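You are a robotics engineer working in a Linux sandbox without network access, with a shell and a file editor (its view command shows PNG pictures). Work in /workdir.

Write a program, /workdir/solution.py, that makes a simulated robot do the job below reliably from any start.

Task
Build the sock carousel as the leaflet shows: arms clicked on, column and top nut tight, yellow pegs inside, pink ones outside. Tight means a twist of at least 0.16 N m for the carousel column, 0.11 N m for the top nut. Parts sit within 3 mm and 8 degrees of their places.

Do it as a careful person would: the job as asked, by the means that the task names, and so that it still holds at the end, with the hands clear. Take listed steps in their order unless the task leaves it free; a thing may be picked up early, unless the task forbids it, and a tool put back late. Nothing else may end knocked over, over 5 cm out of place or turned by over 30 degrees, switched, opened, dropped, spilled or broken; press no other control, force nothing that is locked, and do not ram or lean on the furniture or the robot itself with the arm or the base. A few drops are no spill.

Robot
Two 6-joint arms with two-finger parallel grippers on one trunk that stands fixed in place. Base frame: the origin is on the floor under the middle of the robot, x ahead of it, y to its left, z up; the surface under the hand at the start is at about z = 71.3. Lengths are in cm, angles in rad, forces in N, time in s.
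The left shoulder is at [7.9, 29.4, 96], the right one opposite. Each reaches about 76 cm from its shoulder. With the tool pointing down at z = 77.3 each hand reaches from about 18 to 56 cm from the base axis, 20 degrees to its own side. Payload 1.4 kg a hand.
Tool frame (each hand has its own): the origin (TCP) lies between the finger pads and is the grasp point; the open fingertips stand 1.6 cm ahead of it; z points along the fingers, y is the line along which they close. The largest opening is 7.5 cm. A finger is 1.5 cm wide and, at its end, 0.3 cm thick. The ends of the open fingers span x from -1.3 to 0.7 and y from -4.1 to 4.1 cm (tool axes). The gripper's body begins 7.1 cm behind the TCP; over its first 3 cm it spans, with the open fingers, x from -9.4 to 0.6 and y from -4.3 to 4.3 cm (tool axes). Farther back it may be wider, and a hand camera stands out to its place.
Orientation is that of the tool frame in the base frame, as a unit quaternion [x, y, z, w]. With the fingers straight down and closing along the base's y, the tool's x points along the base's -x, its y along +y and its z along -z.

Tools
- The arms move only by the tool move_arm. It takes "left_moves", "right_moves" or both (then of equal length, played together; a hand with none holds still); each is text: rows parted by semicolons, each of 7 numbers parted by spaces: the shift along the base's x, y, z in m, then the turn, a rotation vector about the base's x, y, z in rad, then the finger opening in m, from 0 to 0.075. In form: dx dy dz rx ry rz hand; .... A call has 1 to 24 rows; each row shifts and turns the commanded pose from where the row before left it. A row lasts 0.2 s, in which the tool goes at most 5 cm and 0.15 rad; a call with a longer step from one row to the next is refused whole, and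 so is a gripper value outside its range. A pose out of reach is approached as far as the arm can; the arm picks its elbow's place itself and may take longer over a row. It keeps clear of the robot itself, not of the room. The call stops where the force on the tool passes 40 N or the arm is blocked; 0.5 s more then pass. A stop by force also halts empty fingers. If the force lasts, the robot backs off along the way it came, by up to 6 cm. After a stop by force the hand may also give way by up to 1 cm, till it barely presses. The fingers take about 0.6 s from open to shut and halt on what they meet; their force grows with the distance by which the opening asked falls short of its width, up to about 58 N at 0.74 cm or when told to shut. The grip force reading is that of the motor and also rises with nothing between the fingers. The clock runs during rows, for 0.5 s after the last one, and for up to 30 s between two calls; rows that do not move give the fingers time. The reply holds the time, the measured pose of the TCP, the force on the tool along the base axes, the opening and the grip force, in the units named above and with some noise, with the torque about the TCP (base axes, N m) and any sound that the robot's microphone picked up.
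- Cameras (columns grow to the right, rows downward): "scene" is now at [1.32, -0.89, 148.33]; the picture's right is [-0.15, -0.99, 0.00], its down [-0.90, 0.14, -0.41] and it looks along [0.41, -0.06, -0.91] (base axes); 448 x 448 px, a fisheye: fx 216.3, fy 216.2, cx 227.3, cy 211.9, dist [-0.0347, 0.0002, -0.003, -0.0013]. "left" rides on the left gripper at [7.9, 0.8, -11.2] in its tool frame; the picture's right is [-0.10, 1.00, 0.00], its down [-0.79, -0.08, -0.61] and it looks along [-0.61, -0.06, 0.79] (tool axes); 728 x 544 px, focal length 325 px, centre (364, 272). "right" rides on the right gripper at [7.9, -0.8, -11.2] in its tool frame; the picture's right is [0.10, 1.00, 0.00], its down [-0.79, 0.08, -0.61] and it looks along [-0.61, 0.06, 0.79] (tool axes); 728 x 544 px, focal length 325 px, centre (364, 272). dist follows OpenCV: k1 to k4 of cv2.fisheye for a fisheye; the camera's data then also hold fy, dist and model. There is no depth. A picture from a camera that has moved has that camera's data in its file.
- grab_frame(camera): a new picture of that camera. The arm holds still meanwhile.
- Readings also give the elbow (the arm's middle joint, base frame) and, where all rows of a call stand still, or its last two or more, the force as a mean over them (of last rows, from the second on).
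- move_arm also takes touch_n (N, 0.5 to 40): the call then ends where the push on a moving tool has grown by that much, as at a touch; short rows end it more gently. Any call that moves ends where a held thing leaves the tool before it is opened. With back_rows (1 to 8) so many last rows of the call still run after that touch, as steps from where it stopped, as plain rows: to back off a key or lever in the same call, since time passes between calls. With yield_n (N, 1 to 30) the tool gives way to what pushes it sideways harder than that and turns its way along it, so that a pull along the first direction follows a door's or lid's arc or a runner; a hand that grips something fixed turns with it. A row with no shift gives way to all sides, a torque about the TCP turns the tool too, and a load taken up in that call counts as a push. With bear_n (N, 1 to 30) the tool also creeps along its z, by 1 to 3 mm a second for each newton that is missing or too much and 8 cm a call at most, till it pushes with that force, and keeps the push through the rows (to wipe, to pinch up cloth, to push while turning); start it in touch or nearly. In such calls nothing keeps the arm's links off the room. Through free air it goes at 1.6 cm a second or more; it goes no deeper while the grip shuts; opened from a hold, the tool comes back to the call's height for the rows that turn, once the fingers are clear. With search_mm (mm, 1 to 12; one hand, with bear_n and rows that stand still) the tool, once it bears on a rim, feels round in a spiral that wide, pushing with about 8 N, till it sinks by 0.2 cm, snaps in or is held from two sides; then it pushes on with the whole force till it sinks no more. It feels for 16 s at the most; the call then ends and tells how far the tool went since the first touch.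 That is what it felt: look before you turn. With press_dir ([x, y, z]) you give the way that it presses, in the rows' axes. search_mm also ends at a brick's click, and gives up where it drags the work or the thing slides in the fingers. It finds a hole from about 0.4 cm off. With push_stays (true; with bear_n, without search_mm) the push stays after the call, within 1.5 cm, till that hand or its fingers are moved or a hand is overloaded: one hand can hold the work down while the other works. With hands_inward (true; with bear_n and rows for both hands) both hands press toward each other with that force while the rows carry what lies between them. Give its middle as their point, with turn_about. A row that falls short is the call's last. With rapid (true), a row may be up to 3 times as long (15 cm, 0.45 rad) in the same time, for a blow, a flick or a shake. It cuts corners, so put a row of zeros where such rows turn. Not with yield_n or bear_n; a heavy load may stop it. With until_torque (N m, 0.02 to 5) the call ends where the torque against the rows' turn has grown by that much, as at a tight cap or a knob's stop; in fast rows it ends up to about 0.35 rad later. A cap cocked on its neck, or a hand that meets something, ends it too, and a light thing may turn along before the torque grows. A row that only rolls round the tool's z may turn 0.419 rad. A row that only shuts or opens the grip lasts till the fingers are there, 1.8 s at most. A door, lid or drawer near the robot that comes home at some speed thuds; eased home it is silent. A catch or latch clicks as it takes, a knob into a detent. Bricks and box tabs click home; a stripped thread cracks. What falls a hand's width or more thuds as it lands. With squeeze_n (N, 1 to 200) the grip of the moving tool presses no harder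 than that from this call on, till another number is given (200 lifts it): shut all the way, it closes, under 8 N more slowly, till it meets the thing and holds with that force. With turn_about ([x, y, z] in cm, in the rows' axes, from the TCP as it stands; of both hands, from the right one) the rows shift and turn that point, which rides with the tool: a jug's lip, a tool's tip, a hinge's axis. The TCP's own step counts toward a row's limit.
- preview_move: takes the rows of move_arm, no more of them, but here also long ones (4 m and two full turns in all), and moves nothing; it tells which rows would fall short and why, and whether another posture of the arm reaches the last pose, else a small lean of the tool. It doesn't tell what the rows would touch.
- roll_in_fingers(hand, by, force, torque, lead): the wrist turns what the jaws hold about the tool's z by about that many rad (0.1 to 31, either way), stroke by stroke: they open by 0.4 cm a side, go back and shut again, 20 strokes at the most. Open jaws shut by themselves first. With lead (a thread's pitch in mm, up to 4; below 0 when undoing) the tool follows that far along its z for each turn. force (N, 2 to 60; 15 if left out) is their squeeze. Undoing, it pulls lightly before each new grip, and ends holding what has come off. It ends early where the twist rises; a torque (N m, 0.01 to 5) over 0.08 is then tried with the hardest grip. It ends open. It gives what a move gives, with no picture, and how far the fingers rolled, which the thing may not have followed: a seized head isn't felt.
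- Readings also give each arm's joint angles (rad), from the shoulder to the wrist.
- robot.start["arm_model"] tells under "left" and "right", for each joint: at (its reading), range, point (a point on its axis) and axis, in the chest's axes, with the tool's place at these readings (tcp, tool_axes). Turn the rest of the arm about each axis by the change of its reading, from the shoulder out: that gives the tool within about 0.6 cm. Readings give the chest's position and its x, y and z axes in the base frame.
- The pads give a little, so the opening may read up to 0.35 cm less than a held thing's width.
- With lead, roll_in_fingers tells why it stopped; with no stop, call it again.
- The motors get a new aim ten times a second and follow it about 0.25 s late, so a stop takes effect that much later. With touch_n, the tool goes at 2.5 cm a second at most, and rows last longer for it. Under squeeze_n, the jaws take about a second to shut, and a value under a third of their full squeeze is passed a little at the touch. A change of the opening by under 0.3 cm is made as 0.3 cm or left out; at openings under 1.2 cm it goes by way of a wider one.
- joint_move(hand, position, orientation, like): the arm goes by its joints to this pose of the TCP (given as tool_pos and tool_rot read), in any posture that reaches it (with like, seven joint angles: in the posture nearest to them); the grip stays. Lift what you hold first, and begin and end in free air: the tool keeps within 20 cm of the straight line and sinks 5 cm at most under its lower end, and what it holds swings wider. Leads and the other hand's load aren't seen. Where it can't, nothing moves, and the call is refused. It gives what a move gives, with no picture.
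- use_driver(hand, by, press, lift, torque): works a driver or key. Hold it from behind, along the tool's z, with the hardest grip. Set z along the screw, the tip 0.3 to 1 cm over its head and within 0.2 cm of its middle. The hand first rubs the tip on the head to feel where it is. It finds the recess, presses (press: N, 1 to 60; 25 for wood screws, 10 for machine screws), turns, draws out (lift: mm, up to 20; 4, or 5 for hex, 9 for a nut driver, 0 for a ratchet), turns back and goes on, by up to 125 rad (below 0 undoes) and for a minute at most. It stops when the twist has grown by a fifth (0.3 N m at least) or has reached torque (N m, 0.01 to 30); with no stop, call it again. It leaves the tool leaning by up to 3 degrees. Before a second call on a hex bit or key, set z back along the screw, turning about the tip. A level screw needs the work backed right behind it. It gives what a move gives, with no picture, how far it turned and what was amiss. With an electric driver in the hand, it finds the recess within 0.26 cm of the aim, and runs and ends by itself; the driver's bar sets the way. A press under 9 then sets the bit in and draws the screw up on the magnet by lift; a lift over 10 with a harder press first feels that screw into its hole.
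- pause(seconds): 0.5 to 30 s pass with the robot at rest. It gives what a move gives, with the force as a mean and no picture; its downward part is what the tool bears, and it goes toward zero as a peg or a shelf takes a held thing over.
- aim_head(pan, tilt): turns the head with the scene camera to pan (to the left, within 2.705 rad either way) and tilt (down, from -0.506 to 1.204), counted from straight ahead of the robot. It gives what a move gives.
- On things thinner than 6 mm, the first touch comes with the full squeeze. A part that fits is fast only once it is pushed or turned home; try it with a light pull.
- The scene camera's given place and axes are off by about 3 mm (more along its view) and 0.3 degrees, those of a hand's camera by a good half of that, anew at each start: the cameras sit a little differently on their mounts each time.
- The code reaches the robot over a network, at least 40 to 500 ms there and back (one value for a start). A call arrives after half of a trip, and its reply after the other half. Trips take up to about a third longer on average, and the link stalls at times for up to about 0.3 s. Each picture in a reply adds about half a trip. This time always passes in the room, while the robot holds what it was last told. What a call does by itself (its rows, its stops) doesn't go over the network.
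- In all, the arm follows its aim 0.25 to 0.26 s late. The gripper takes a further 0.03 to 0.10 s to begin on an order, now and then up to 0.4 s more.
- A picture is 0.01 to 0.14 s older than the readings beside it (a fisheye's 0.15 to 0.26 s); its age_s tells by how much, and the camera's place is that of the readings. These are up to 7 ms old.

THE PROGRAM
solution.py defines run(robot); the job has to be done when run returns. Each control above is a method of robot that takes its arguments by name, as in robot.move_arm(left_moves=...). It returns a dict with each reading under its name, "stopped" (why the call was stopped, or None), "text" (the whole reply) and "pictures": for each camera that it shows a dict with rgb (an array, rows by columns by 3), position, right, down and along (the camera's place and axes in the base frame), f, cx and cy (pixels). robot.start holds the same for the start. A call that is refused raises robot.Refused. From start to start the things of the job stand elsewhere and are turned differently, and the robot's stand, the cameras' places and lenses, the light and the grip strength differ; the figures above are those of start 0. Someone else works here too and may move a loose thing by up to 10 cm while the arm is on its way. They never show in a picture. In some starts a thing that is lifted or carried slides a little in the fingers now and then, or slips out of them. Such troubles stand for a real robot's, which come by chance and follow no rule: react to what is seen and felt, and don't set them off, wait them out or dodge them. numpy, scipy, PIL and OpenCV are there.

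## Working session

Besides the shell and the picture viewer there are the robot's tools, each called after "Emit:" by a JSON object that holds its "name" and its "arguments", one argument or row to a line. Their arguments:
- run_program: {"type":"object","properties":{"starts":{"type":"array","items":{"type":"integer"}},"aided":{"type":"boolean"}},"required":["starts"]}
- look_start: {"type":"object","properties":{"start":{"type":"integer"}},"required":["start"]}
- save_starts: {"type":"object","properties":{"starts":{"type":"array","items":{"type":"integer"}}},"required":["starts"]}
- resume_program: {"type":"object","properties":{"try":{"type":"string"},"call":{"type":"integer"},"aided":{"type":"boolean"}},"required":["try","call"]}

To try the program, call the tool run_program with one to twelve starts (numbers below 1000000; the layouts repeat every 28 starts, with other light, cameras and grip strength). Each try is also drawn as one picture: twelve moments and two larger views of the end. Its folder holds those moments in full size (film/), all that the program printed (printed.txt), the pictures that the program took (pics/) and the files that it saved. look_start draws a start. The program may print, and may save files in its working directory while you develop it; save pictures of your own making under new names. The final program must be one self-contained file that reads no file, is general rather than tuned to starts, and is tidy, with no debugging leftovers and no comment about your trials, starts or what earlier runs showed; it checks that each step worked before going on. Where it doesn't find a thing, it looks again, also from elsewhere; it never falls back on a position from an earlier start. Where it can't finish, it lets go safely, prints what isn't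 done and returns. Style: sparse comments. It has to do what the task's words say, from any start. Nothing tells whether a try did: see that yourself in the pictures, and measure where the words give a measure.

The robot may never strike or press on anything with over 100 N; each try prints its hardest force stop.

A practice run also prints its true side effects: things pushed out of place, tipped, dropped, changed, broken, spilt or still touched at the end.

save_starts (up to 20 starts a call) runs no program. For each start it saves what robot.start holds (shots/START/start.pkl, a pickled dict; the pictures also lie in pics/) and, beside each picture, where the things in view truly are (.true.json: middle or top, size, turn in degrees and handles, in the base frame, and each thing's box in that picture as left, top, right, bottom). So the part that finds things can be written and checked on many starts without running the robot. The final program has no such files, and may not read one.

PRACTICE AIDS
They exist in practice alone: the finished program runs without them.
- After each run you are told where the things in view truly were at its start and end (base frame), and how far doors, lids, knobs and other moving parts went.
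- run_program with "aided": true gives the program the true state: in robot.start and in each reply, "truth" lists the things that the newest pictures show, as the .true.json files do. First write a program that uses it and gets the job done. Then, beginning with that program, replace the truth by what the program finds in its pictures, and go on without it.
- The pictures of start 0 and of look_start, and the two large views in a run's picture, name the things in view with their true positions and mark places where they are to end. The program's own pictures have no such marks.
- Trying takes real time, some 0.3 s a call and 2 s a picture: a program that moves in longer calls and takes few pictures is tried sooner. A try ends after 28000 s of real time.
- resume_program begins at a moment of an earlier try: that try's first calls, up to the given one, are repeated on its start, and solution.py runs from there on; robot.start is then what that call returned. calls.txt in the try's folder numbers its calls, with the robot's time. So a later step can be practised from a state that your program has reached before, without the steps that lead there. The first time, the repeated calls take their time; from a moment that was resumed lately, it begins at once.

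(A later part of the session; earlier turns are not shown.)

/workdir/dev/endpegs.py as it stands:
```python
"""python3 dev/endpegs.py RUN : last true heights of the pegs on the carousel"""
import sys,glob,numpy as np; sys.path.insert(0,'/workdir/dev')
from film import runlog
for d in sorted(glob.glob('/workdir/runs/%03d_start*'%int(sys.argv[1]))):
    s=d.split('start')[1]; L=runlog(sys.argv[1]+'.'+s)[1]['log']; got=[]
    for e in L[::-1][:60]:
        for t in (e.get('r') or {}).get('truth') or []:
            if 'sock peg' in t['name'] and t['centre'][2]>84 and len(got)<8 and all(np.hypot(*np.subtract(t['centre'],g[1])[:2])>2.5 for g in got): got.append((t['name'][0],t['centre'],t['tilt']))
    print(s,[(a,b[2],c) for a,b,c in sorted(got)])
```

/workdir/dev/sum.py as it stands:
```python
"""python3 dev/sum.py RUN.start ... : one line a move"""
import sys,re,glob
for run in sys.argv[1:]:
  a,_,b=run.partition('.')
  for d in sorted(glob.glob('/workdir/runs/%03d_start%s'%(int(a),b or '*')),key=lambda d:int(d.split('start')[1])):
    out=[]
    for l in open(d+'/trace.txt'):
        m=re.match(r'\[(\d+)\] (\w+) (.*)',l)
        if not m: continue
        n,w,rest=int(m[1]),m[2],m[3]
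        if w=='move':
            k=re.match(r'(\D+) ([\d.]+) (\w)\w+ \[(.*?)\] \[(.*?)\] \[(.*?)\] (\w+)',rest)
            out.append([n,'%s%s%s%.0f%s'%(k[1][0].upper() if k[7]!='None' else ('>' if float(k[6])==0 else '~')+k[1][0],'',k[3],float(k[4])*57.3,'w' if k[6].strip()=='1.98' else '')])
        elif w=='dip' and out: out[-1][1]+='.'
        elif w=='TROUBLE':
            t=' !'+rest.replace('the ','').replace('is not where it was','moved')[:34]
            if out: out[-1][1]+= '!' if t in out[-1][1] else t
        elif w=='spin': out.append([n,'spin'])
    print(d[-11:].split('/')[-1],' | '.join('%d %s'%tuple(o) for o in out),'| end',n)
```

Emit:
{"name": "run_program", "arguments": {
  "starts": [139,140,141,142,143,144,145,146,147,148,149,150],
  "aided": true
}}

```text
start 139: the program ran to its end; ended at 1361 s after 765 calls; force stops 0; side effects: none; picture: runs/093_start139/film.png
truly, at the start (base frame, cm): weighted carousel foot middle [34.2, 18.5, 75.8], turned -54.0 degrees; carousel hub middle [60.9, 0.2, 75.1], turned 139.0 degrees; carousel arm middle [36.4, -14.3, 74.5], turned 132.0 degrees; carousel arm middle [38.2, -2.8, 74.5], turned -44.0 degrees; carousel arm middle [24.1, 4.3, 74.5], turned -79.0 degrees; carousel arm middle [42.4, 5.9, 74.5], turned 53.0 degrees; yellow sock peg middle [44.4, -8.0, 76.6], turned 45.0 degrees; yellow sock peg middle [29.3, 8.0, 76.6], turned 13.0 degrees; yellow sock peg middle [70.7, 0.2, 76.6], turned -176.0 degrees; pink sock peg middle [43.5, -22.4, 76.6], turned 61.0 degrees; pink sock peg middle [65.9, -10.9, 76.6], turned 45.0 degrees; pink sock peg middle [30.5, -4.8, 76.6], turned 82.0 degrees; carousel column middle [49.0, 13.6, 79.9], turned 126.0 degrees; top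 nut middle [48.5, 1.9, 75.0], turned -101.0 degrees; sock middle [42.3, -60.3, 71.8], its own corners (two of the hem, then the upper outer ends) [[60.1, -52.8, 72.2], [39.4, -51.7, 71.5], [26.9, -73.1, 71.6], [34.3, -76.5, 71.7]], the middle of its top edge [46.2, -56.8, 71.5], 100% lying open; crank grip middle [20.5, 33.9, 75.7], turned 135.0 degrees
truly, at the end (base frame, cm): weighted carousel foot middle [34.2, 18.5, 75.8], turned -54.0 degrees; carousel hub middle [34.2, 18.5, 85.8], turned 5.0 degrees; carousel arm middle [33.7, 24.5, 86.4], turned 95.0 degrees; carousel arm middle [34.7, 12.6, 86.4], turned -85.0 degrees; carousel arm middle [28.2, 18.1, 86.4], turned -177.0 degrees; carousel arm middle [40.2, 19.0, 86.4], turned 5.0 degrees; yellow sock peg middle [33.7, 24.4, 85.6], turned -85.0 degrees; yellow sock peg middle [40.1, 19.0, 85.6], turned -175.0 degrees; yellow sock peg middle [34.7, 12.6, 85.6], turned 94.0 degrees; pink sock peg middle [33.4, 28.1, 85.6], turned 95.0 degrees; pink sock peg middle [24.6, 17.9, 85.6], turned 3.0 degrees; pink sock peg middle [35.0, 9.0, 85.6], turned 94.0 degrees; pink sock peg middle [43.8, 19.3, 85.6], turned 5.0 degrees; carousel column middle [34.2, 18.5, 82.1], turned 126.0 degrees; top nut middle [34.2, 18.5, 88.0], turned -121.0 degrees; winch leaflet middle [21.8, 67.1, 88.7], turned -45.0 degrees

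start 140: the program ran to its end; ended at 1305 s after 884 calls; force stops 0; side effects: none; picture: runs/093_start140/film.png
truly, at the start (base frame, cm): weighted carousel foot middle [32.7, 24.5, 75.8], turned -36.0 degrees; carousel hub middle [74.6, 6.7, 75.1], turned 25.0 degrees; carousel arm middle [37.4, -1.4, 74.5], turned -51.0 degrees; carousel arm middle [27.2, 6.5, 74.5], turned 29.0 degrees; carousel arm middle [39.1, 6.8, 74.5], turned -41.0 degrees; carousel arm middle [48.4, 8.9, 74.5], turned 126.0 degrees; yellow sock peg middle [67.0, -0.1, 76.6], turned -161.0 degrees; yellow sock peg middle [54.3, -17.0, 76.6], turned 150.0 degrees; yellow sock peg middle [40.2, 12.0, 76.6], turned 37.0 degrees; yellow sock peg middle [59.5, -10.0, 76.6], turned 171.0 degrees; pink sock peg middle [46.7, 18.0, 76.6], turned -21.0 degrees; pink sock peg middle [59.4, -15.4, 76.6], turned -81.0 degrees; pink sock peg middle [41.8, -13.4, 76.6], turned -169.0 degrees; pink sock peg middle [29.6, 0.2, 76.6], turned 124.0 degrees; carousel column middle [55.8, 14.1, 75.6], turned -61.0 degrees; top nut middle [63.5, 6.6, 75.0], turned 138.0 degrees
truly, at the end (base frame, cm): weighted carousel foot middle [32.6, 24.5, 75.8], turned -37.0 degrees; carousel hub middle [32.6, 24.6, 85.8], turned -34.0 degrees; carousel arm middle [35.9, 29.5, 86.4], turned 56.0 degrees; carousel arm middle [29.3, 19.6, 86.4], turned -123.0 degrees; carousel arm middle [37.6, 21.2, 86.4], turned -34.0 degrees; carousel arm middle [27.6, 27.8, 86.4], turned 148.0 degrees; yellow sock peg middle [35.9, 29.5, 85.6], turned 56.0 degrees; yellow sock peg middle [37.5, 21.2, 85.6], turned -35.0 degrees; yellow sock peg middle [27.6, 27.7, 85.6], turned -31.0 degrees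; yellow sock peg middle [29.3, 19.6, 85.6], turned -124.0 degrees; pink sock peg middle [24.4, 29.7, 85.6], turned 149.0 degrees; pink sock peg middle [27.3, 16.6, 85.6], turned -123.0 degrees; pink sock peg middle [40.6, 19.1, 85.6], turned -35.0 degrees; pink sock peg middle [38.0, 32.6, 85.6], turned -123.0 degrees; carousel column middle [32.6, 24.5, 82.1], turned -167.0 degrees; top nut middle [32.6, 24.5, 88.0], turned 97.0 degrees
Trying again: the column is not where it was
Trying again: the nut is not where it was
Trying again: the nut is not held properly

start 141: the program ran to its end; ended at 1282 s after 828 calls; force stops 0; side effects: none; picture: runs/093_start141/film.png
truly, at the start (base frame, cm): weighted carousel foot middle [37.8, 6.1, 75.8], turned -91.0 degrees; carousel hub middle [48.3, -24.1, 75.1], turned -125.0 degrees; carousel arm middle [23.7, -17.2, 74.5], turned -106.0 degrees; carousel arm middle [30.4, -15.8, 74.5], turned -90.0 degrees; carousel arm middle [36.0, -13.1, 74.5], turned -89.0 degrees; carousel arm middle [46.2, -9.7, 74.5], turned -100.0 degrees; yellow sock peg middle [44.6, -32.5, 76.6], turned 139.0 degrees; yellow sock peg middle [20.9, -27.7, 76.6], turned 162.0 degrees; yellow sock peg middle [41.3, -15.9, 76.6], turned 88.0 degrees; yellow sock peg middle [38.8, -22.3, 76.6], turned 23.0 degrees; pink sock peg middle [32.1, -8.1, 76.6], turned 170.0 degrees; pink sock peg middle [24.1, -41.3, 76.6], turned -158.0 degrees; pink sock peg middle [41.5, -10.3, 76.6], turned 174.0 degrees; pink sock peg middle [47.9, -37.4, 76.6], turned -103.0 degrees; carousel column middle [26.3, -3.3, 75.6], turned -171.0 degrees; top nut middle [63.9, -34.8, 75.0], turned -179.0 degrees
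truly, at the end (base frame, cm): weighted carousel foot middle [37.8, 6.1, 75.8], turned -92.0 degrees; carousel hub middle [37.8, 6.1, 85.8], turned 10.0 degrees; carousel arm middle [38.8, 0.2, 86.4], turned -81.0 degrees; carousel arm middle [43.7, 7.3, 86.4], turned 12.0 degrees; carousel arm middle [31.9, 5.0, 86.4], turned -169.0 degrees; carousel arm middle [36.8, 12.0, 86.4], turned 100.0 degrees; yellow sock peg middle [43.7, 7.4, 85.6], turned -169.0 degrees; yellow sock peg middle [36.8, 12.0, 85.6], turned -74.0 degrees; yellow sock peg middle [38.8, 0.3, 85.6], turned 98.0 degrees; yellow sock peg middle [32.0, 5.1, 85.6], turned 11.0 degrees; pink sock peg middle [36.1, 15.6, 85.6], turned 101.0 degrees; pink sock peg middle [28.4, 4.4, 85.6], turned -169.0 degrees; pink sock peg middle [47.3, 8.1, 85.6], turned -168.0 degrees; pink sock peg middle [39.3, -3.4, 85.6], turned -82.0 degrees; carousel column middle [37.8, 6.1, 82.1], turned -158.0 degrees; top nut middle [37.8, 6.1, 88.0], turned -120.0 degrees
Trying again: the pink peg is not where it was
Trying again: the pink peg is not where it was

start 142: the program ran to its end; ended at 1289 s after 751 calls; force stops 0; side effects: none; picture: runs/093_start142/film.png
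truly, at the start (base frame, cm): weighted carousel foot middle [28.6, 16.6, 75.8], turned -42.0 degrees; carousel hub middle [68.2, -13.9, 75.1], turned 139.0 degrees; carousel arm middle [33.2, -7.7, 74.5], turned 118.0 degrees; carousel arm middle [38.7, -3.7, 74.5], turned 114.0 degrees; carousel arm middle [43.9, 0.0, 74.5], turned -42.0 degrees; carousel arm middle [44.2, 5.4, 74.5], turned -43.0 degrees; yellow sock peg middle [39.6, -12.7, 76.6], turned 122.0 degrees; yellow sock peg middle [52.8, 4.4, 76.6], turned 142.0 degrees; yellow sock peg middle [60.3, -16.3, 76.6], turned -68.0 degrees; yellow sock peg middle [56.6, -20.5, 76.6], turned 108.0 degrees; pink sock peg middle [46.9, -22.4, 76.6], turned -145.0 degrees; pink sock peg middle [55.9, 1.8, 76.6], turned -89.0 degrees; pink sock peg middle [62.7, -22.4, 76.6], turned 139.0 degrees; pink sock peg middle [58.4, -25.0, 76.6], turned -119.0 degrees; carousel column middle [43.2, 19.7, 75.6], turned -53.0 degrees; top nut middle [66.2, -1.9, 75.0], turned 133.0 degrees
truly, at the end (base frame, cm): weighted carousel foot middle [28.6, 16.6, 75.8], turned -41.0 degrees; carousel hub middle [28.6, 16.6, 85.8], turned -161.0 degrees; carousel arm middle [26.6, 22.3, 86.4], turned 110.0 degrees; carousel arm middle [23.0, 14.6, 86.4], turned -159.0 degrees; carousel arm middle [34.3, 18.5, 86.4], turned 17.0 degrees; carousel arm middle [30.5, 11.0, 86.4], turned -71.0 degrees; yellow sock peg middle [30.5, 11.0, 85.6], turned 110.0 degrees; yellow sock peg middle [34.3, 18.5, 85.6], turned -162.0 degrees; yellow sock peg middle [26.6, 22.3, 85.6], turned 111.0 degrees; yellow sock peg middle [23.0, 14.7, 85.6], turned -159.0 degrees; pink sock peg middle [19.6, 13.3, 85.6], turned -159.0 degrees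; pink sock peg middle [37.8, 19.6, 85.6], turned 18.0 degrees; pink sock peg middle [25.3, 25.7, 85.6], turned -68.0 degrees; pink sock peg middle [31.8, 7.6, 85.6], turned -71.0 degrees; carousel column middle [28.6, 16.6, 82.1], turned 82.0 degrees; top nut middle [28.6, 16.6, 88.0], turned 123.0 degrees

start 143: the program ran to its end; ended at 1439 s after 906 calls; force stops 0; side effects: none; picture: runs/093_start143/film.png
truly, at the start (base frame, cm): weighted carousel foot middle [37.8, -7.3, 75.8], turned -91.0 degrees; carousel hub middle [48.7, -39.9, 75.1], turned -78.0 degrees; carousel arm middle [25.4, -28.1, 74.5], turned 110.0 degrees; carousel arm middle [32.2, -57.6, 74.5], turned -91.0 degrees; carousel arm middle [31.1, -29.3, 74.5], turned 85.0 degrees; carousel arm middle [38.1, -24.1, 74.5], turned -109.0 degrees; yellow sock peg middle [31.2, -17.4, 76.6], turned 65.0 degrees; yellow sock peg middle [45.9, -47.3, 76.6], turned -33.0 degrees; yellow sock peg middle [49.2, -9.0, 76.6], turned 147.0 degrees; yellow sock peg middle [37.0, -33.6, 76.6], turned -3.0 degrees; pink sock peg middle [23.5, -10.8, 76.6], turned -46.0 degrees; pink sock peg middle [25.7, -36.5, 76.6], turned -15.0 degrees; pink sock peg middle [39.5, -57.9, 76.6], turned -105.0 degrees; pink sock peg middle [29.4, -37.3, 76.6], turned 99.0 degrees; carousel column middle [46.5, -23.1, 75.6], turned -70.0 degrees; top nut middle [56.3, -51.8, 75.0], turned 84.0 degrees
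truly, at the end (base frame, cm): weighted carousel foot middle [37.8, -7.3, 75.8], turned -91.0 degrees; carousel hub middle [37.8, -7.3, 85.8], turned -57.0 degrees; carousel arm middle [41.1, -12.3, 86.4], turned -56.0 degrees; carousel arm middle [42.8, -4.0, 86.4], turned 33.0 degrees; carousel arm middle [32.7, -10.5, 86.4], turned -147.0 degrees; carousel arm middle [34.6, -2.2, 86.4], turned 121.0 degrees; yellow sock peg middle [34.7, -2.2, 85.6], turned 120.0 degrees; yellow sock peg middle [42.8, -4.0, 85.6], turned 33.0 degrees; yellow sock peg middle [41.1, -12.3, 85.6], turned 123.0 degrees; yellow sock peg middle [32.8, -10.5, 85.6], turned 33.0 degrees; pink sock peg middle [29.7, -12.5, 85.6], turned 32.0 degrees; pink sock peg middle [43.1, -15.3, 85.6], turned -55.0 degrees; pink sock peg middle [45.9, -2.0, 85.6], turned 34.0 degrees; pink sock peg middle [32.8, 0.9, 85.6], turned -58.0 degrees; carousel column middle [37.8, -7.3, 82.1], turned -106.0 degrees; top nut middle [37.8, -7.3, 88.0], turned 102.0 degrees

start 144: the program ran to its end; ended at 1246 s after 815 calls; force stops 0; side effects: none; picture: runs/093_start144/film.png
truly, at the start (base frame, cm): weighted carousel foot middle [28.9, 16.9, 75.8], turned -47.0 degrees; carousel hub middle [48.3, 14.9, 75.1], turned -132.0 degrees; carousel arm middle [32.4, -6.7, 74.5], turned -34.0 degrees; carousel arm middle [35.3, -0.9, 74.5], turned -47.0 degrees; carousel arm middle [40.3, 0.6, 74.5], turned -38.0 degrees; carousel arm middle [70.5, -4.1, 74.5], turned -6.0 degrees; yellow sock peg middle [61.8, -24.1, 76.6], turned -107.0 degrees; yellow sock peg middle [25.9, -0.1, 76.6], turned -67.0 degrees; yellow sock peg middle [64.0, 0.8, 76.6], turned 13.0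 degrees; yellow sock peg middle [43.1, -7.5, 76.6], turned 120.0 degrees; pink sock peg middle [58.8, -28.0, 76.6], turned -64.0 degrees; pink sock peg middle [45.0, -21.1, 76.6], turned 169.0 degrees; pink sock peg middle [65.0, -13.0, 76.6], turned 53.0 degrees; carousel column middle [42.1, 22.9, 75.6], turned 93.0 degrees; top nut middle [59.5, 4.4, 75.0], turned 139.0 degrees; peg block middle [50.9, -12.0, 75.2], turned -45.0 degrees
truly, at the end (base frame, cm): weighted carousel foot middle [28.9, 17.0, 75.8], turned -48.0 degrees; carousel hub middle [29.0, 17.0, 85.8], turned -112.0 degrees; carousel arm middle [31.3, 22.5, 86.4], turned 67.0 degrees; carousel arm middle [34.5, 14.8, 86.4], turned -21.0 degrees; carousel arm middle [23.5, 19.3, 86.4], turned 157.0 degrees; carousel arm middle [26.8, 11.4, 86.4], turned -112.0 degrees; yellow sock peg middle [26.8, 11.4, 85.6], turned 68.0 degrees; yellow sock peg middle [23.5, 19.3, 85.6], turned 156.0 degrees; yellow sock peg middle [34.5, 14.8, 85.6], turned 159.0 degrees; yellow sock peg middle [31.3, 22.5, 85.6], turned -111.0 degrees; pink sock peg middle [20.1, 20.8, 85.6], turned 157.0 degrees; pink sock peg middle [37.9, 13.5, 85.6], turned -21.0 degrees; pink sock peg middle [32.7, 25.9, 85.6], turned -113.0 degrees; pink sock peg middle [25.4, 8.1, 85.6], turned 69.0 degrees; carousel column middle [28.9, 17.0, 82.1], turned 117.0 degrees; top nut middle [28.9, 17.0, 88.0], turned 129.0 degrees
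Trying again: the arm is not held properly
Trying again: the pink peg is not where it was

start 145: the program ran to its end; ended at 1363 s after 756 calls; force stops 0; side effects: none; picture: runs/093_start145/film.png
truly, at the start (base frame, cm): weighted carousel foot middle [36.6, -19.8, 75.8], turned -96.0 degrees; carousel hub middle [59.6, -64.3, 75.1], turned -165.0 degrees; carousel arm middle [31.3, -39.8, 74.5], turned -65.0 degrees; carousel arm middle [48.0, -36.4, 74.5], turned -64.0 degrees; carousel arm middle [29.2, -30.2, 74.5], turned -180.0 degrees; carousel arm middle [46.1, -63.2, 74.5], turned 173.0 degrees; yellow sock peg middle [37.3, -41.3, 76.6], turned -155.0 degrees; yellow sock peg middle [26.1, -63.5, 76.6], turned 58.0 degrees; yellow sock peg middle [38.7, -45.0, 76.6], turned -23.0 degrees; pink sock peg middle [20.9, -25.9, 76.6], turned 104.0 degrees; pink sock peg middle [29.9, -47.4, 76.6], turned 41.0 degrees; pink sock peg middle [24.6, -17.4, 76.6], turned 63.0 degrees; pink sock peg middle [22.5, -40.8, 76.6], turned -130.0 degrees; carousel column middle [50.7, -17.6, 75.6], turned 73.0 degrees; top nut middle [48.3, -56.6, 75.0], turned 82.0 degrees; crank arm middle [36.5, 3.4, 75.4], turned -90.0 degrees
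truly, at the end (base frame, cm): weighted carousel foot middle [36.6, -19.8, 75.8], turned -96.0 degrees; carousel hub middle [36.6, -19.8, 85.8], turned -129.0 degrees; carousel arm middle [40.3, -15.1, 86.4], turned 52.0 degrees; carousel arm middle [41.3, -23.5, 86.4], turned -38.0 degrees; carousel arm middle [33.0, -24.5, 86.4], turned -127.0 degrees; carousel arm middle [32.0, -16.0, 86.4], turned 141.0 degrees; yellow sock peg middle [40.3, -15.1, 85.6], turned -129.0 degrees; yellow sock peg middle [33.0, -24.5, 85.6], turned -128.0 degrees; yellow sock peg middle [41.3, -23.4, 85.6], turned 142.0 degrees; yellow sock peg middle [32.0, -16.1, 85.6], turned -39.0 degrees; pink sock peg middle [30.8, -27.5, 85.6], turned 52.0 degrees; pink sock peg middle [44.3, -25.7, 85.6], turned -38.0 degrees; pink sock peg middle [42.7, -12.2, 85.6], turned 53.0 degrees; pink sock peg middle [29.1, -13.7, 85.6], turned 141.0 degrees; carousel column middle [36.6, -19.8, 82.1], turned 161.0 degrees; top nut middle [36.6, -19.8, 88.0], turned 130.0 degrees

start 146: the program ran to its end; ended at 1775 s after 1071 calls; force stops 0; side effects: none; picture: runs/093_start146/film.png
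truly, at the start (base frame, cm): weighted carousel foot middle [25.9, 21.5, 75.8], turned -53.0 degrees; carousel hub middle [54.2, 7.2, 75.1], turned -45.0 degrees; carousel arm middle [32.0, 32.5, 74.5], turned 135.0 degrees; carousel arm middle [30.2, 2.2, 74.5], turned 42.0 degrees; carousel arm middle [48.7, -19.0, 74.5], turned 48.0 degrees; carousel arm middle [37.5, 9.2, 74.5], turned -15.0 degrees; yellow sock peg middle [59.8, 2.7, 76.6], turned 74.0 degrees; yellow sock peg middle [21.2, 6.4, 76.6], turned 102.0 degrees; yellow sock peg middle [45.2, 4.4, 76.6], turned -170.0 degrees; pink sock peg middle [40.5, -3.9, 76.6], turned -137.0 degrees; pink sock peg middle [51.3, 1.9, 76.6], turned 100.0 degrees; pink sock peg middle [33.9, -2.0, 76.6], turned -47.0 degrees; carousel column middle [45.1, 16.3, 75.6], turned 127.0 degrees; top nut middle [67.8, 3.6, 75.0], turned -68.0 degrees; sock middle [38.7, -56.7, 71.8], its own corners (two of the hem, then the upper outer ends) [[56.5, -49.3, 72.2], [35.9, -48.2, 71.5], [23.4, -69.5, 71.6], [30.7, -72.9, 71.7]], the middle of its top edge [42.7, -53.3, 71.5], 100% lying open; carousel leaflet middle [55.4, 28.5, 87.3], turned -45.0 degrees
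truly, at the end (base frame, cm): weighted carousel foot middle [27.7, 22.2, 75.8], turned -53.0 degrees; carousel hub middle [27.7, 22.2, 85.8], turned -40.0 degrees; carousel arm middle [23.2, 26.2, 86.4], turned 138.0 degrees; carousel arm middle [32.3, 18.4, 86.4], turned -40.0 degrees; carousel arm middle [31.6, 26.8, 86.4], turned 49.0 degrees; carousel arm middle [23.8, 17.7, 86.4], turned -130.0 degrees; yellow sock peg middle [23.3, 26.2, 85.6], turned -42.0 degrees; yellow sock peg middle [23.9, 17.7, 85.6], turned 48.0 degrees; yellow sock peg middle [31.6, 26.7, 85.6], turned 49.0 degrees; yellow sock peg middle [32.3, 18.4, 85.6], turned 140.0 degrees; pink sock peg middle [21.5, 14.9, 85.6], turned -132.0 degrees; pink sock peg middle [20.5, 28.7, 85.6], turned 137.0 degrees; pink sock peg middle [35.1, 16.0, 85.6], turned -40.0 degrees; pink sock peg middle [34.0, 29.6, 85.6], turned -130.0 degrees; carousel column middle [27.7, 22.2, 82.1], turned -72.0 degrees; top nut middle [27.7, 22.2, 88.0], turned 145.0 degrees
Trying again: the hub is not where it was
Trying again: the pink peg is not where it was

start 147: the program ran to its end; ended at 1541 s after 868 calls; force stops 0; side effects: none; picture: runs/093_start147/film.png
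truly, at the start (base frame, cm): weighted carousel foot middle [36.9, 9.7, 75.8], turned -64.0 degrees; carousel hub middle [59.1, 3.0, 75.1], turned -53.0 degrees; carousel arm middle [36.1, -6.7, 74.5], turned -49.0 degrees; carousel arm middle [33.6, -9.8, 74.5], turned 137.0 degrees; carousel arm middle [44.3, -5.6, 74.5], turned -48.0 degrees; carousel arm middle [50.7, -2.9, 74.5], turned -40.0 degrees; yellow sock peg middle [47.4, -14.7, 76.0], turned 51.0 degrees; yellow sock peg middle [53.1, -24.0, 76.6], turned -145.0 degrees; yellow sock peg middle [62.9, -6.0, 76.6], turned 48.0 degrees; yellow sock peg middle [41.3, -14.1, 76.6], turned -18.0 degrees; pink sock peg middle [56.7, 9.3, 76.6], turned -54.0 degrees; pink sock peg middle [64.1, -24.3, 76.6], turned 108.0 degrees; pink sock peg middle [48.1, -25.2, 76.6], turned -1.0 degrees; pink sock peg middle [18.8, 6.9, 76.6], turned -45.0 degrees; carousel column middle [50.2, 15.6, 75.6], turned 94.0 degrees; top nut middle [72.0, -8.5, 75.0], turned 165.0 degrees
truly, at the end (base frame, cm): weighted carousel foot middle [36.9, 9.7, 75.8], turned -65.0 degrees; carousel arm middle [41.3, 5.8, 86.4], turned -42.0 degrees; carousel arm middle [32.6, 13.9, 86.4], turned 137.0 degrees; carousel arm middle [41.0, 14.1, 86.4], turned 47.0 degrees; carousel arm middle [33.0, 5.3, 86.4], turned -131.0 degrees; yellow sock peg middle [41.3, 5.8, 85.6], turned 137.0 degrees; pink sock peg middle [44.1, 3.3, 85.6], turned -42.0 degrees; carousel column middle [36.9, 9.7, 82.1], turned 108.0 degrees; top nut middle [36.9, 9.7, 88.0], turned 156.0 degrees; winch leaflet middle [25.4, 63.5, 88.7], turned -45.0 degrees; winch plate middle [13.8, 52.0, 77.9], turned -45.0 degrees; thumb nut middle [22.3, 41.4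, 74.7], turned 135.0 degrees; spacer sleeve middle [26.9, 46.0, 76.3], turned -45.0 degrees; thumb nut middle [26.4, 37.3, 74.7], turned 135.0 degrees; spacer sleeve middle [30.8, 42.1, 76.3], turned -45.0 degrees; crank grip middle [24.0, 30.4, 75.7], turned 135.0 degrees
Trying again: the arm is not where it was
Trying again: the column is not where it was

start 148: the program ran to its end; ended at 1150 s after 784 calls; force stops 0; side effects: none; picture: runs/093_start148/film.png
truly, at the start (base frame, cm): weighted carousel foot middle [41.0, -8.5, 75.8], turned -105.0 degrees; carousel hub middle [54.4, -37.5, 75.1], turned 36.0 degrees; carousel arm middle [36.8, -55.8, 74.5], turned -95.0 degrees; carousel arm middle [34.6, -30.2, 74.5], turned 87.0 degrees; carousel arm middle [40.1, -33.4, 74.5], turned -76.0 degrees; carousel arm middle [44.9, -30.0, 74.5], turned -92.0 degrees; yellow sock peg middle [31.2, -58.0, 76.6], turned 165.0 degrees; yellow sock peg middle [32.1, -22.3, 76.6], turned 131.0 degrees; yellow sock peg middle [51.2, -21.3, 76.6], turned -145.0 degrees; yellow sock peg middle [55.7, -54.8, 76.6], turned 125.0 degrees; pink sock peg middle [55.3, -30.0, 76.6], turned -100.0 degrees; pink sock peg middle [29.5, -27.9, 76.6], turned 163.0 degrees; pink sock peg middle [28.2, -35.2, 76.6], turned 62.0 degrees; pink sock peg middle [47.0, -20.4, 76.6], turned 174.0 degrees; carousel column middle [56.0, -20.0, 75.6], turned -90.0 degrees; top nut middle [44.6, -55.0, 75.0], turned -51.0 degrees
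truly, at the end (base frame, cm): weighted carousel foot middle [41.0, -8.5, 75.8], turned -105.0 degrees; carousel hub middle [41.0, -8.5, 85.8], turned 180.0 degrees; carousel arm middle [41.0, -2.6, 86.4], turned 90.0 degrees; carousel arm middle [35.1, -8.5, 86.4], turned 179.0 degrees; carousel arm middle [47.0, -8.5, 86.4], turned 1.0 degrees; carousel arm middle [41.0, -14.5, 86.4], turned -90.0 degrees; yellow sock peg middle [41.0, -14.5, 85.6], turned -91.0 degrees; yellow sock peg middle [47.0, -8.5, 85.6], turned -180.0 degrees; yellow sock peg middle [35.1, -8.5, 85.6], turned -2.0 degrees; yellow sock peg middle [41.0, -2.6, 85.7], turned -91.0 degrees; pink sock peg middle [50.7, -8.5, 85.6], turned -179.0 degrees; pink sock peg middle [41.0, -18.2, 85.6], turned -91.0 degrees; pink sock peg middle [31.4, -8.4, 85.6], turned 179.0 degrees; pink sock peg middle [41.1, 1.1, 85.6], turned -90.0 degrees; carousel column middle [41.0, -8.5, 82.1], turned -178.0 degrees; top nut middle [41.0, -8.5, 88.0], turned 49.0 degrees
Trying again: the arm is not where it was

start 149: the program ran to its end; ended at 1500 s after 941 calls; force stops 0; side effects: none; picture: runs/093_start149/film.png
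truly, at the start (base frame, cm): weighted carousel foot middle [38.4, 6.6, 75.8], turned -110.0 degrees; carousel hub middle [47.4, -26.9, 75.1], turned -98.0 degrees; carousel arm middle [23.8, -11.9, 74.5], turned -73.0 degrees; carousel arm middle [29.3, -12.9, 74.5], turned -93.0 degrees; carousel arm middle [35.2, -17.5, 74.5], turned -100.0 degrees; carousel arm middle [39.9, -15.0, 74.5], turned -92.0 degrees; yellow sock peg middle [49.3, -38.6, 76.6], turned -94.0 degrees; yellow sock peg middle [34.9, -37.9, 76.6], turned -95.0 degrees; yellow sock peg middle [25.4, -19.9, 76.6], turned 44.0 degrees; yellow sock peg middle [23.4, 8.4, 76.6], turned -92.0 degrees; pink sock peg middle [25.8, 1.7, 76.6], turned -21.0 degrees; pink sock peg middle [31.8, -43.0, 76.6], turned -9.0 degrees; pink sock peg middle [32.8, -4.8, 76.6], turned 124.0 degrees; pink sock peg middle [41.5, -39.0, 76.6], turned 180.0 degrees; carousel column middle [48.6, -7.7, 75.6], turned -127.0 degrees; top nut middle [59.0, -40.3, 75.0], turned 29.0 degrees
truly, at the end (base frame, cm): weighted carousel foot middle [38.4, 6.7, 75.8], turned -110.0 degrees; carousel hub middle [38.4, 6.7, 85.8], turned -112.0 degrees; carousel arm middle [44.0, 4.5, 86.4], turned -22.0 degrees; carousel arm middle [36.2, 1.2, 86.4], turned -112.0 degrees; carousel arm middle [32.9, 8.8, 86.4], turned 160.0 degrees; carousel arm middle [40.8, 12.2, 86.4], turned 66.0 degrees; yellow sock peg middle [40.8, 12.2, 85.6], turned -114.0 degrees; yellow sock peg middle [36.2, 1.2, 85.6], turned 69.0 degrees; yellow sock peg middle [44.0, 4.5, 85.6], turned -21.0 degrees; pink sock peg middle [29.4, 10.1, 85.6], turned -20.0 degrees; pink sock peg middle [47.4, 3.1, 85.6], turned -21.0 degrees; pink sock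 peg middle [42.3, 15.6, 85.6], turned 66.0 degrees; carousel column middle [38.4, 6.7, 82.1], turned -32.0 degrees; top nut middle [38.4, 6.7, 88.0], turned 109.0 degrees; peg block middle [32.5, -29.5, 75.2], turned -90.0 degrees; winch bridge middle [38.5, 47.0, 74.4], turned -90.0 degrees

start 150: the program ran to its end; ended at 1853 s after 1172 calls; force stops 0; side effects: none; picture: runs/093_start150/film.png
truly, at the start (base frame, cm): weighted carousel foot middle [39.4, 8.0, 75.8], turned -93.0 degrees; carousel hub middle [46.6, -19.7, 75.1], turned 74.0 degrees; carousel arm middle [28.4, 4.2, 74.5], turned -100.0 degrees; carousel arm middle [20.4, -10.3, 74.5], turned -92.0 degrees; carousel arm middle [28.3, -14.2, 74.5], turned -179.0 degrees; carousel arm middle [39.0, -18.5, 74.5], turned -90.0 degrees; yellow sock peg middle [44.8, -33.7, 76.6], turned -51.0 degrees; yellow sock peg middle [24.9, -19.9, 76.6], turned 56.0 degrees; yellow sock peg middle [49.7, -35.2, 76.6], turned -15.0 degrees; yellow sock peg middle [34.3, -2.8, 76.6], turned -39.0 degrees; pink sock peg middle [33.8, -37.3, 76.6], turned 131.0 degrees; pink sock peg middle [24.7, -5.7, 76.6], turned -107.0 degrees; pink sock peg middle [41.3, -8.4, 76.6], turned 63.0 degrees; carousel column middle [48.1, -7.4, 75.6], turned 98.0 degrees; top nut middle [60.6, -38.9, 75.0], turned 106.0 degrees; peg block middle [32.5, -29.5, 75.2], turned -90.0 degrees
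truly, at the end (base frame, cm): weighted carousel foot middle [39.3, 8.0, 75.8], turned -93.0 degrees; carousel hub middle [39.3, 8.0, 85.8], turned -178.0 degrees; carousel arm middle [33.3, 7.9, 86.4], turned -179.0 degrees; carousel arm middle [39.1, 14.0, 86.4], turned 92.0 degrees; carousel arm middle [39.7, 2.1, 86.4], turned -86.0 degrees; carousel arm middle [45.3, 8.2, 86.4], turned 2.0 degrees; yellow sock peg middle [33.4, 7.9, 85.6], turned 0.0 degrees; yellow sock peg middle [45.2, 8.2, 85.6], turned 3.0 degrees; yellow sock peg middle [39.7, 2.1, 85.6], turned -87.0 degrees; pink sock peg middle [39.9, -1.6, 85.6], turned -87.0 degrees; pink sock peg middle [29.7, 7.8, 85.6], turned -179.0 degrees; pink sock peg middle [49.0, 8.3, 85.6], turned 3.0 degrees; carousel column middle [39.3, 8.0, 82.1], turned 103.0 degrees; top nut middle [39.3, 8.0, 88.0], turned 152.0 degrees; sock middle [-7.7, -57.5, 71.8], its own corners (two of the hem, then the upper outer ends) [[10.1, -64.8, 72.2], [-3.7, -49.5, 71.5], [-27.6, -55.7, 71.6], [-24.8, -63.3, 71.7]], the middle of its top edge [-2.5, -57.9, 71.5], 100% lying open; winch bridge middle [38.5, 47.0, 74.4], turned -90.0 degrees
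Trying again: the yellow peg is not where it was
Trying again: the pink peg does not go in
```

```bash
cd /workdir; python3 dev/sum.py 93; python3 dev/endpegs.py 93; python3 dev/tight.py 93; grep -h "unseen [1-9]" runs/093*/trace.txt
```

```text
93_start139 44 ~yr10 | 64 Cl30. | 166 Hl40. | 201 Al10. | 230 Al10. | 262 Al40. | 296 Ar30. | 326 Nl20. | 433 Yl10.. | 476 Yr30. | 506 Yr50. | 539 ~yl66 | 566 Yl20. | 601 Pl10. | 644 Pr20. | 675 spin | 685 Pr20. | 717 spin | 727 Pr50. | end 763
93_start140 41 ~cl90 !column moved  | 50 ~cl90 | 70 Cl75. | 177 >hl52 | 187 ~nl40 | 208 >hl52 | 215 Hl46. | 251 Al20. | 286 Al-15. | 313 ~al30 | 333 Al10. | 364 Al0. | 393 Nl10 !nut moved  | 397 Nl40 !nut is not held properly  | 407 Nl40. | 520 Yl0. | 549 spin | 556 Yr30. | 590 spin | 600 Yr30. | 632 >yr46 | 640 >yr40 | 648 >yr30 | 656 ~yr25w | 677 ~yl-27w | 705 Yl20. | 735 Pl10. | 766 Pr30. | 796 Pl10. | 828 spin | 835 Pr30. | end 883
93_start141 42 ~cr-90 | 62 Cr60. | 173 Hr20. | 206 Ar20. | 247 Al40.. | 297 Al10. | 331 ~ar30 | 356 spin | 366 Ar20. | 396 Nr30. | 508 Yr20. | 557 Yr20. | 595 Yr30. | 629 Yl50w. | 676 Pr20 !pink peg moved  | 681 Pr0. | 717 Pl20. | 751 Pr20 !pink peg moved  | 756 Pr10. | 785 Pl30. | end 826
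93_start142 42 ~al30 | 69 Cl68. | 171 Hr40. | 209 Al10. | 240 Al0. | 283 Al40. | 313 Al20. | 351 Nl52. | 460 Yl20. | 488 Yl20. | 517 Yr30. | 555 Yr50. | 591 Pr20. | 618 Pr30. | 649 Pl40. | 690 Pr50. | end 750
93_start143 45 ~pr0 | 67 ~yr10 | 88 ~yr20 | 110 Cr75....... | 339 Hr10. | 373 Ar10. | 410 Ar20.. | 461 Ar0. | 496 Ar30. | 537 Nr30. | 652 Yr10. | 684 Yr20. | 716 Yr10. | 752 Yr10. | 779 Pr10. | 812 Pr20. | 840 Pr0. | 867 Pr10. | end 905
93_start144 42 ~cl-90 | 68 Cl68. | 169 Hl20. | 200 Al0. | 238 Al10. | 268 Al0 !arm is not held properly  | 278 Al0. | 311 >ar52 | 321 spin | 331 Ar40.. | 378 Nl30. | 493 Yl10. | 519 Yl20. | 546 Yr40. | 584 spin | 594 Yr50. | 661 Pr20 !pink peg moved  | 664 Pr20. | 697 Pl10. | 730 Pr50. | 764 spin | 774 Pr40. | end 813
93_start145 45 ~ar-15 | 67 ~pr10 | 87 ~ar30 | 108 Cr75. | 205 ~pr-15w | 228 Hr46. | 265 Ar20. | 292 Ar20. | 320 Ar20. | 356 Ar30. | 384 Nr30. | 493 Yr10. | 525 Yr0. | 552 Yr20. | 582 Yr0. | 614 Pr20. | 648 Pr10. | 682 Pr10. | 712 Pr0. | end 755
93_start146 51 ~al30 | 71 ~al10 | 93 ~cl-40 | 114 Cl0. | 223 Hl30 !hub moved  | 232 Hl20. | 292 Al10. | 323 Ar46. | 364 ~ar30 | 387 Al-15. | 424 ~al10 | 446 Al20. | 477 >nl52 | 486 ~nl52 | 507 Nl20. | 613 Yl20. | 652 Yr50. | 688 Yl0w. | 731 ~pr40 !pink peg moved  | 737 >yl40 | 750 ~yr47w | 774 ~yr25w | 796 ~yl-27w | 821 Yl10. | 867 Pl20.. | 939 Pr30. | 978 Pl30. | 1017 spin | 1025 Pl50. | end 1069
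93_start147 43 ~pl-15w | 65 ~al30 !arm moved  | 68 ~al30 | 90 ~cl90 !column moved  | 94 ~cl90 | 115 Cl68. | 222 Hl30. | 257 Al30. | 287 Al20. | 317 Al0. | 349 ~al30 | 370 Al0. | 396 >nr46 | 409 Nr52. | 526 Yr20. | 557 Yr40. | 582 spin | 592 Yr40. | 639 spin | 648 Yr40w. | 689 Pl10.. | 752 Pr20. | 787 Pl20. | 825 Pr40. | end 867
93_start148 43 ~cr-90 | 64 Cr60.. | 196 Hr20. | 231 Ar10. | 262 Ar20... | 329 Ar0. | 356 Ar10 !arm moved  | 363 Ar10. | 396 Nr20. | 512 Yr20. | 549 Yr30. | 588 Yr10. | 618 Yr10. | 645 Pr10. | 673 Pr10. | 703 Pr20. | 735 spin | 742 Pr20. | end 782
93_start149 44 ~pr10 | 64 ~pr10 | 85 ~yr10w | 104 ~cr-50 | 128 Cr30. | 253 Hr30. | 287 Al20. | 322 Ar20. | 355 spin | 362 Ar30. | 404 ~al10 | 428 Ar20.. | 479 Nr20. | 646 Yr20. | 674 Yr20. | 703 Yl30. | 742 Yr50. | 776 Pr20. | 809 Pr20. | 841 Pr40. | 887 spin | 897 Pr10. | end 939
93_start150 41 ~yr10 | 62 ~ar10 | 84 ~cl-50 | 110 Cl30. | 215 Hr30. | 254 Al30. | 286 Al20. | 324 spin | 333 Ar20.. | 393 ~pr30 | 417 >al57 | 427 >ar40 | 438 spin | 447 Al0. | 472 Nr30... | 625 Yr20. | 661 Yl30. | 711 Yr40. | 744 spin | 754 Yr20 !yellow peg moved  | 760 Yr20. | 789 Pr20.......... !pink peg does not go in  | 1000 Pr40. | 1029 spin | 1038 Pr20. | 1075 Pr50. | 1109 spin | 1116 Pr10w. | end 1170
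139 [('p', 85.6, 0), ('p', 85.6, 1), ('p', 85.6, 0), ('p', 85.6, 1), ('y', 85.6, 1), ('y', 85.6, 0), ('y', 85.6, 1), ('y', 85.6, 0)]
140 [('p', 85.6, 0), ('p', 85.6, 0), ('p', 85.6, 1), ('p', 85.6, 1), ('y', 85.6, 1), ('y', 85.6, 1), ('y', 85.6, 2), ('y', 85.6, 0)]
141 [('p', 85.6, 1), ('p', 85.6, 1), ('p', 85.6, 2), ('p', 85.6, 2), ('y', 85.6, 1), ('y', 85.6, 0), ('y', 85.6, 0), ('y', 85.6, 2)]
142 [('p', 85.6, 1), ('p', 85.6, 2), ('p', 85.6, 1), ('p', 85.6, 2), ('y', 85.6, 1), ('y', 85.6, 1), ('y', 85.6, 1), ('y', 85.6, 1)]
143 [('p', 85.6, 2), ('p', 85.6, 1), ('p', 85.6, 1), ('p', 85.6, 2), ('y', 85.6, 0), ('y', 85.6, 1), ('y', 85.6, 3), ('y', 85.6, 2)]
144 [('p', 85.6, 2), ('p', 85.6, 0), ('p', 85.6, 1), ('p', 85.6, 1), ('y', 85.6, 1), ('y', 85.6, 2), ('y', 85.6, 0), ('y', 85.6, 1)]
145 [('p', 85.6, 1), ('p', 85.6, 1), ('p', 85.6, 2), ('p', 85.6, 2), ('y', 85.6, 2), ('y', 85.6, 1), ('y', 85.6, 1), ('y', 85.6, 1)]
146 [('p', 85.6, 1), ('p', 85.6, 1), ('p', 85.6, 1), ('p', 85.6, 1), ('y', 85.6, 1), ('y', 85.6, 2), ('y', 85.6, 2), ('y', 85.6, 1)]
147 [('p', 85.6, 0), ('p', 85.6, 0), ('p', 85.6, 0), ('p', 85.6, 1), ('y', 85.6, 2), ('y', 85.6, 0), ('y', 85.6, 1), ('y', 85.6, 0)]
148 [('p', 85.6, 1), ('p', 85.6, 2), ('p', 85.6, 2), ('p', 85.6, 1), ('y', 85.6, 1), ('y', 85.6, 0), ('y', 85.7, 2), ('y', 85.6, 2)]
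149 [('p', 85.6, 1), ('p', 85.6, 1), ('p', 85.6, 0), ('p', 85.6, 2), ('y', 85.6, 0), ('y', 85.6, 1), ('y', 85.6, 1), ('y', 85.6, 2)]
150 [('p', 85.6, 1), ('p', 85.6, 2), ('p', 85.6, 2), ('p', 85.6, 1), ('y', 85.6, 0), ('y', 85.6, 1), ('y', 85.6, 0), ('y', 85.6, 1)]
139 column twist 0.47 free 0.07 rel 180.0->180.0 | op nut twist 0.43 free 0.07 rel 113.0->113.0
140 column twist 0.65 free 0.08 rel 229.0->230.0 | op nut twist 0.50 free 0.06 rel 264.0->264.0
141 column twist 0.55 free 0.09 rel 294.0->294.0 | op nut twist 0.40 free 0.06 rel 38.0->38.0
142 column twist 0.46 free 0.07 rel 123.0->123.0 | op nut twist 0.61 free 0.07 rel 41.0->41.0
143 column twist 0.53 free 0.05 rel 345.0->345.0 | op nut twist 0.48 free 0.05 rel 208.0->208.0
144 column twist 0.58 free 0.06 rel 165.0->165.0 | op nut twist 0.38 free 0.06 rel 12.0->12.0
145 column twist 0.45 free 0.08 rel 257.0->257.0 | op nut twist 0.40 free 0.06 rel 329.0->329.0
146 column twist 0.62 free 0.06 rel 341.0->341.0 | op nut twist 0.50 free 0.07 rel 217.0->217.0
147 column twist 0.52 free 0.05 rel 173.0->173.0 | op nut twist 0.39 free 0.06 rel 48.0->48.0
148 column twist 0.45 free 0.06 rel 287.0->287.0 | op nut twist 0.48 free 0.04 rel 227.0->227.0
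149 column twist 0.61 free 0.08 rel 78.0->78.0 | op nut twist 0.38 free 0.07 rel 141.0->141.0
150 column twist 0.49 free 0.06 rel 196.0->196.0 | op nut twist 0.41 free 0.04 rel 49.0->49.0
```

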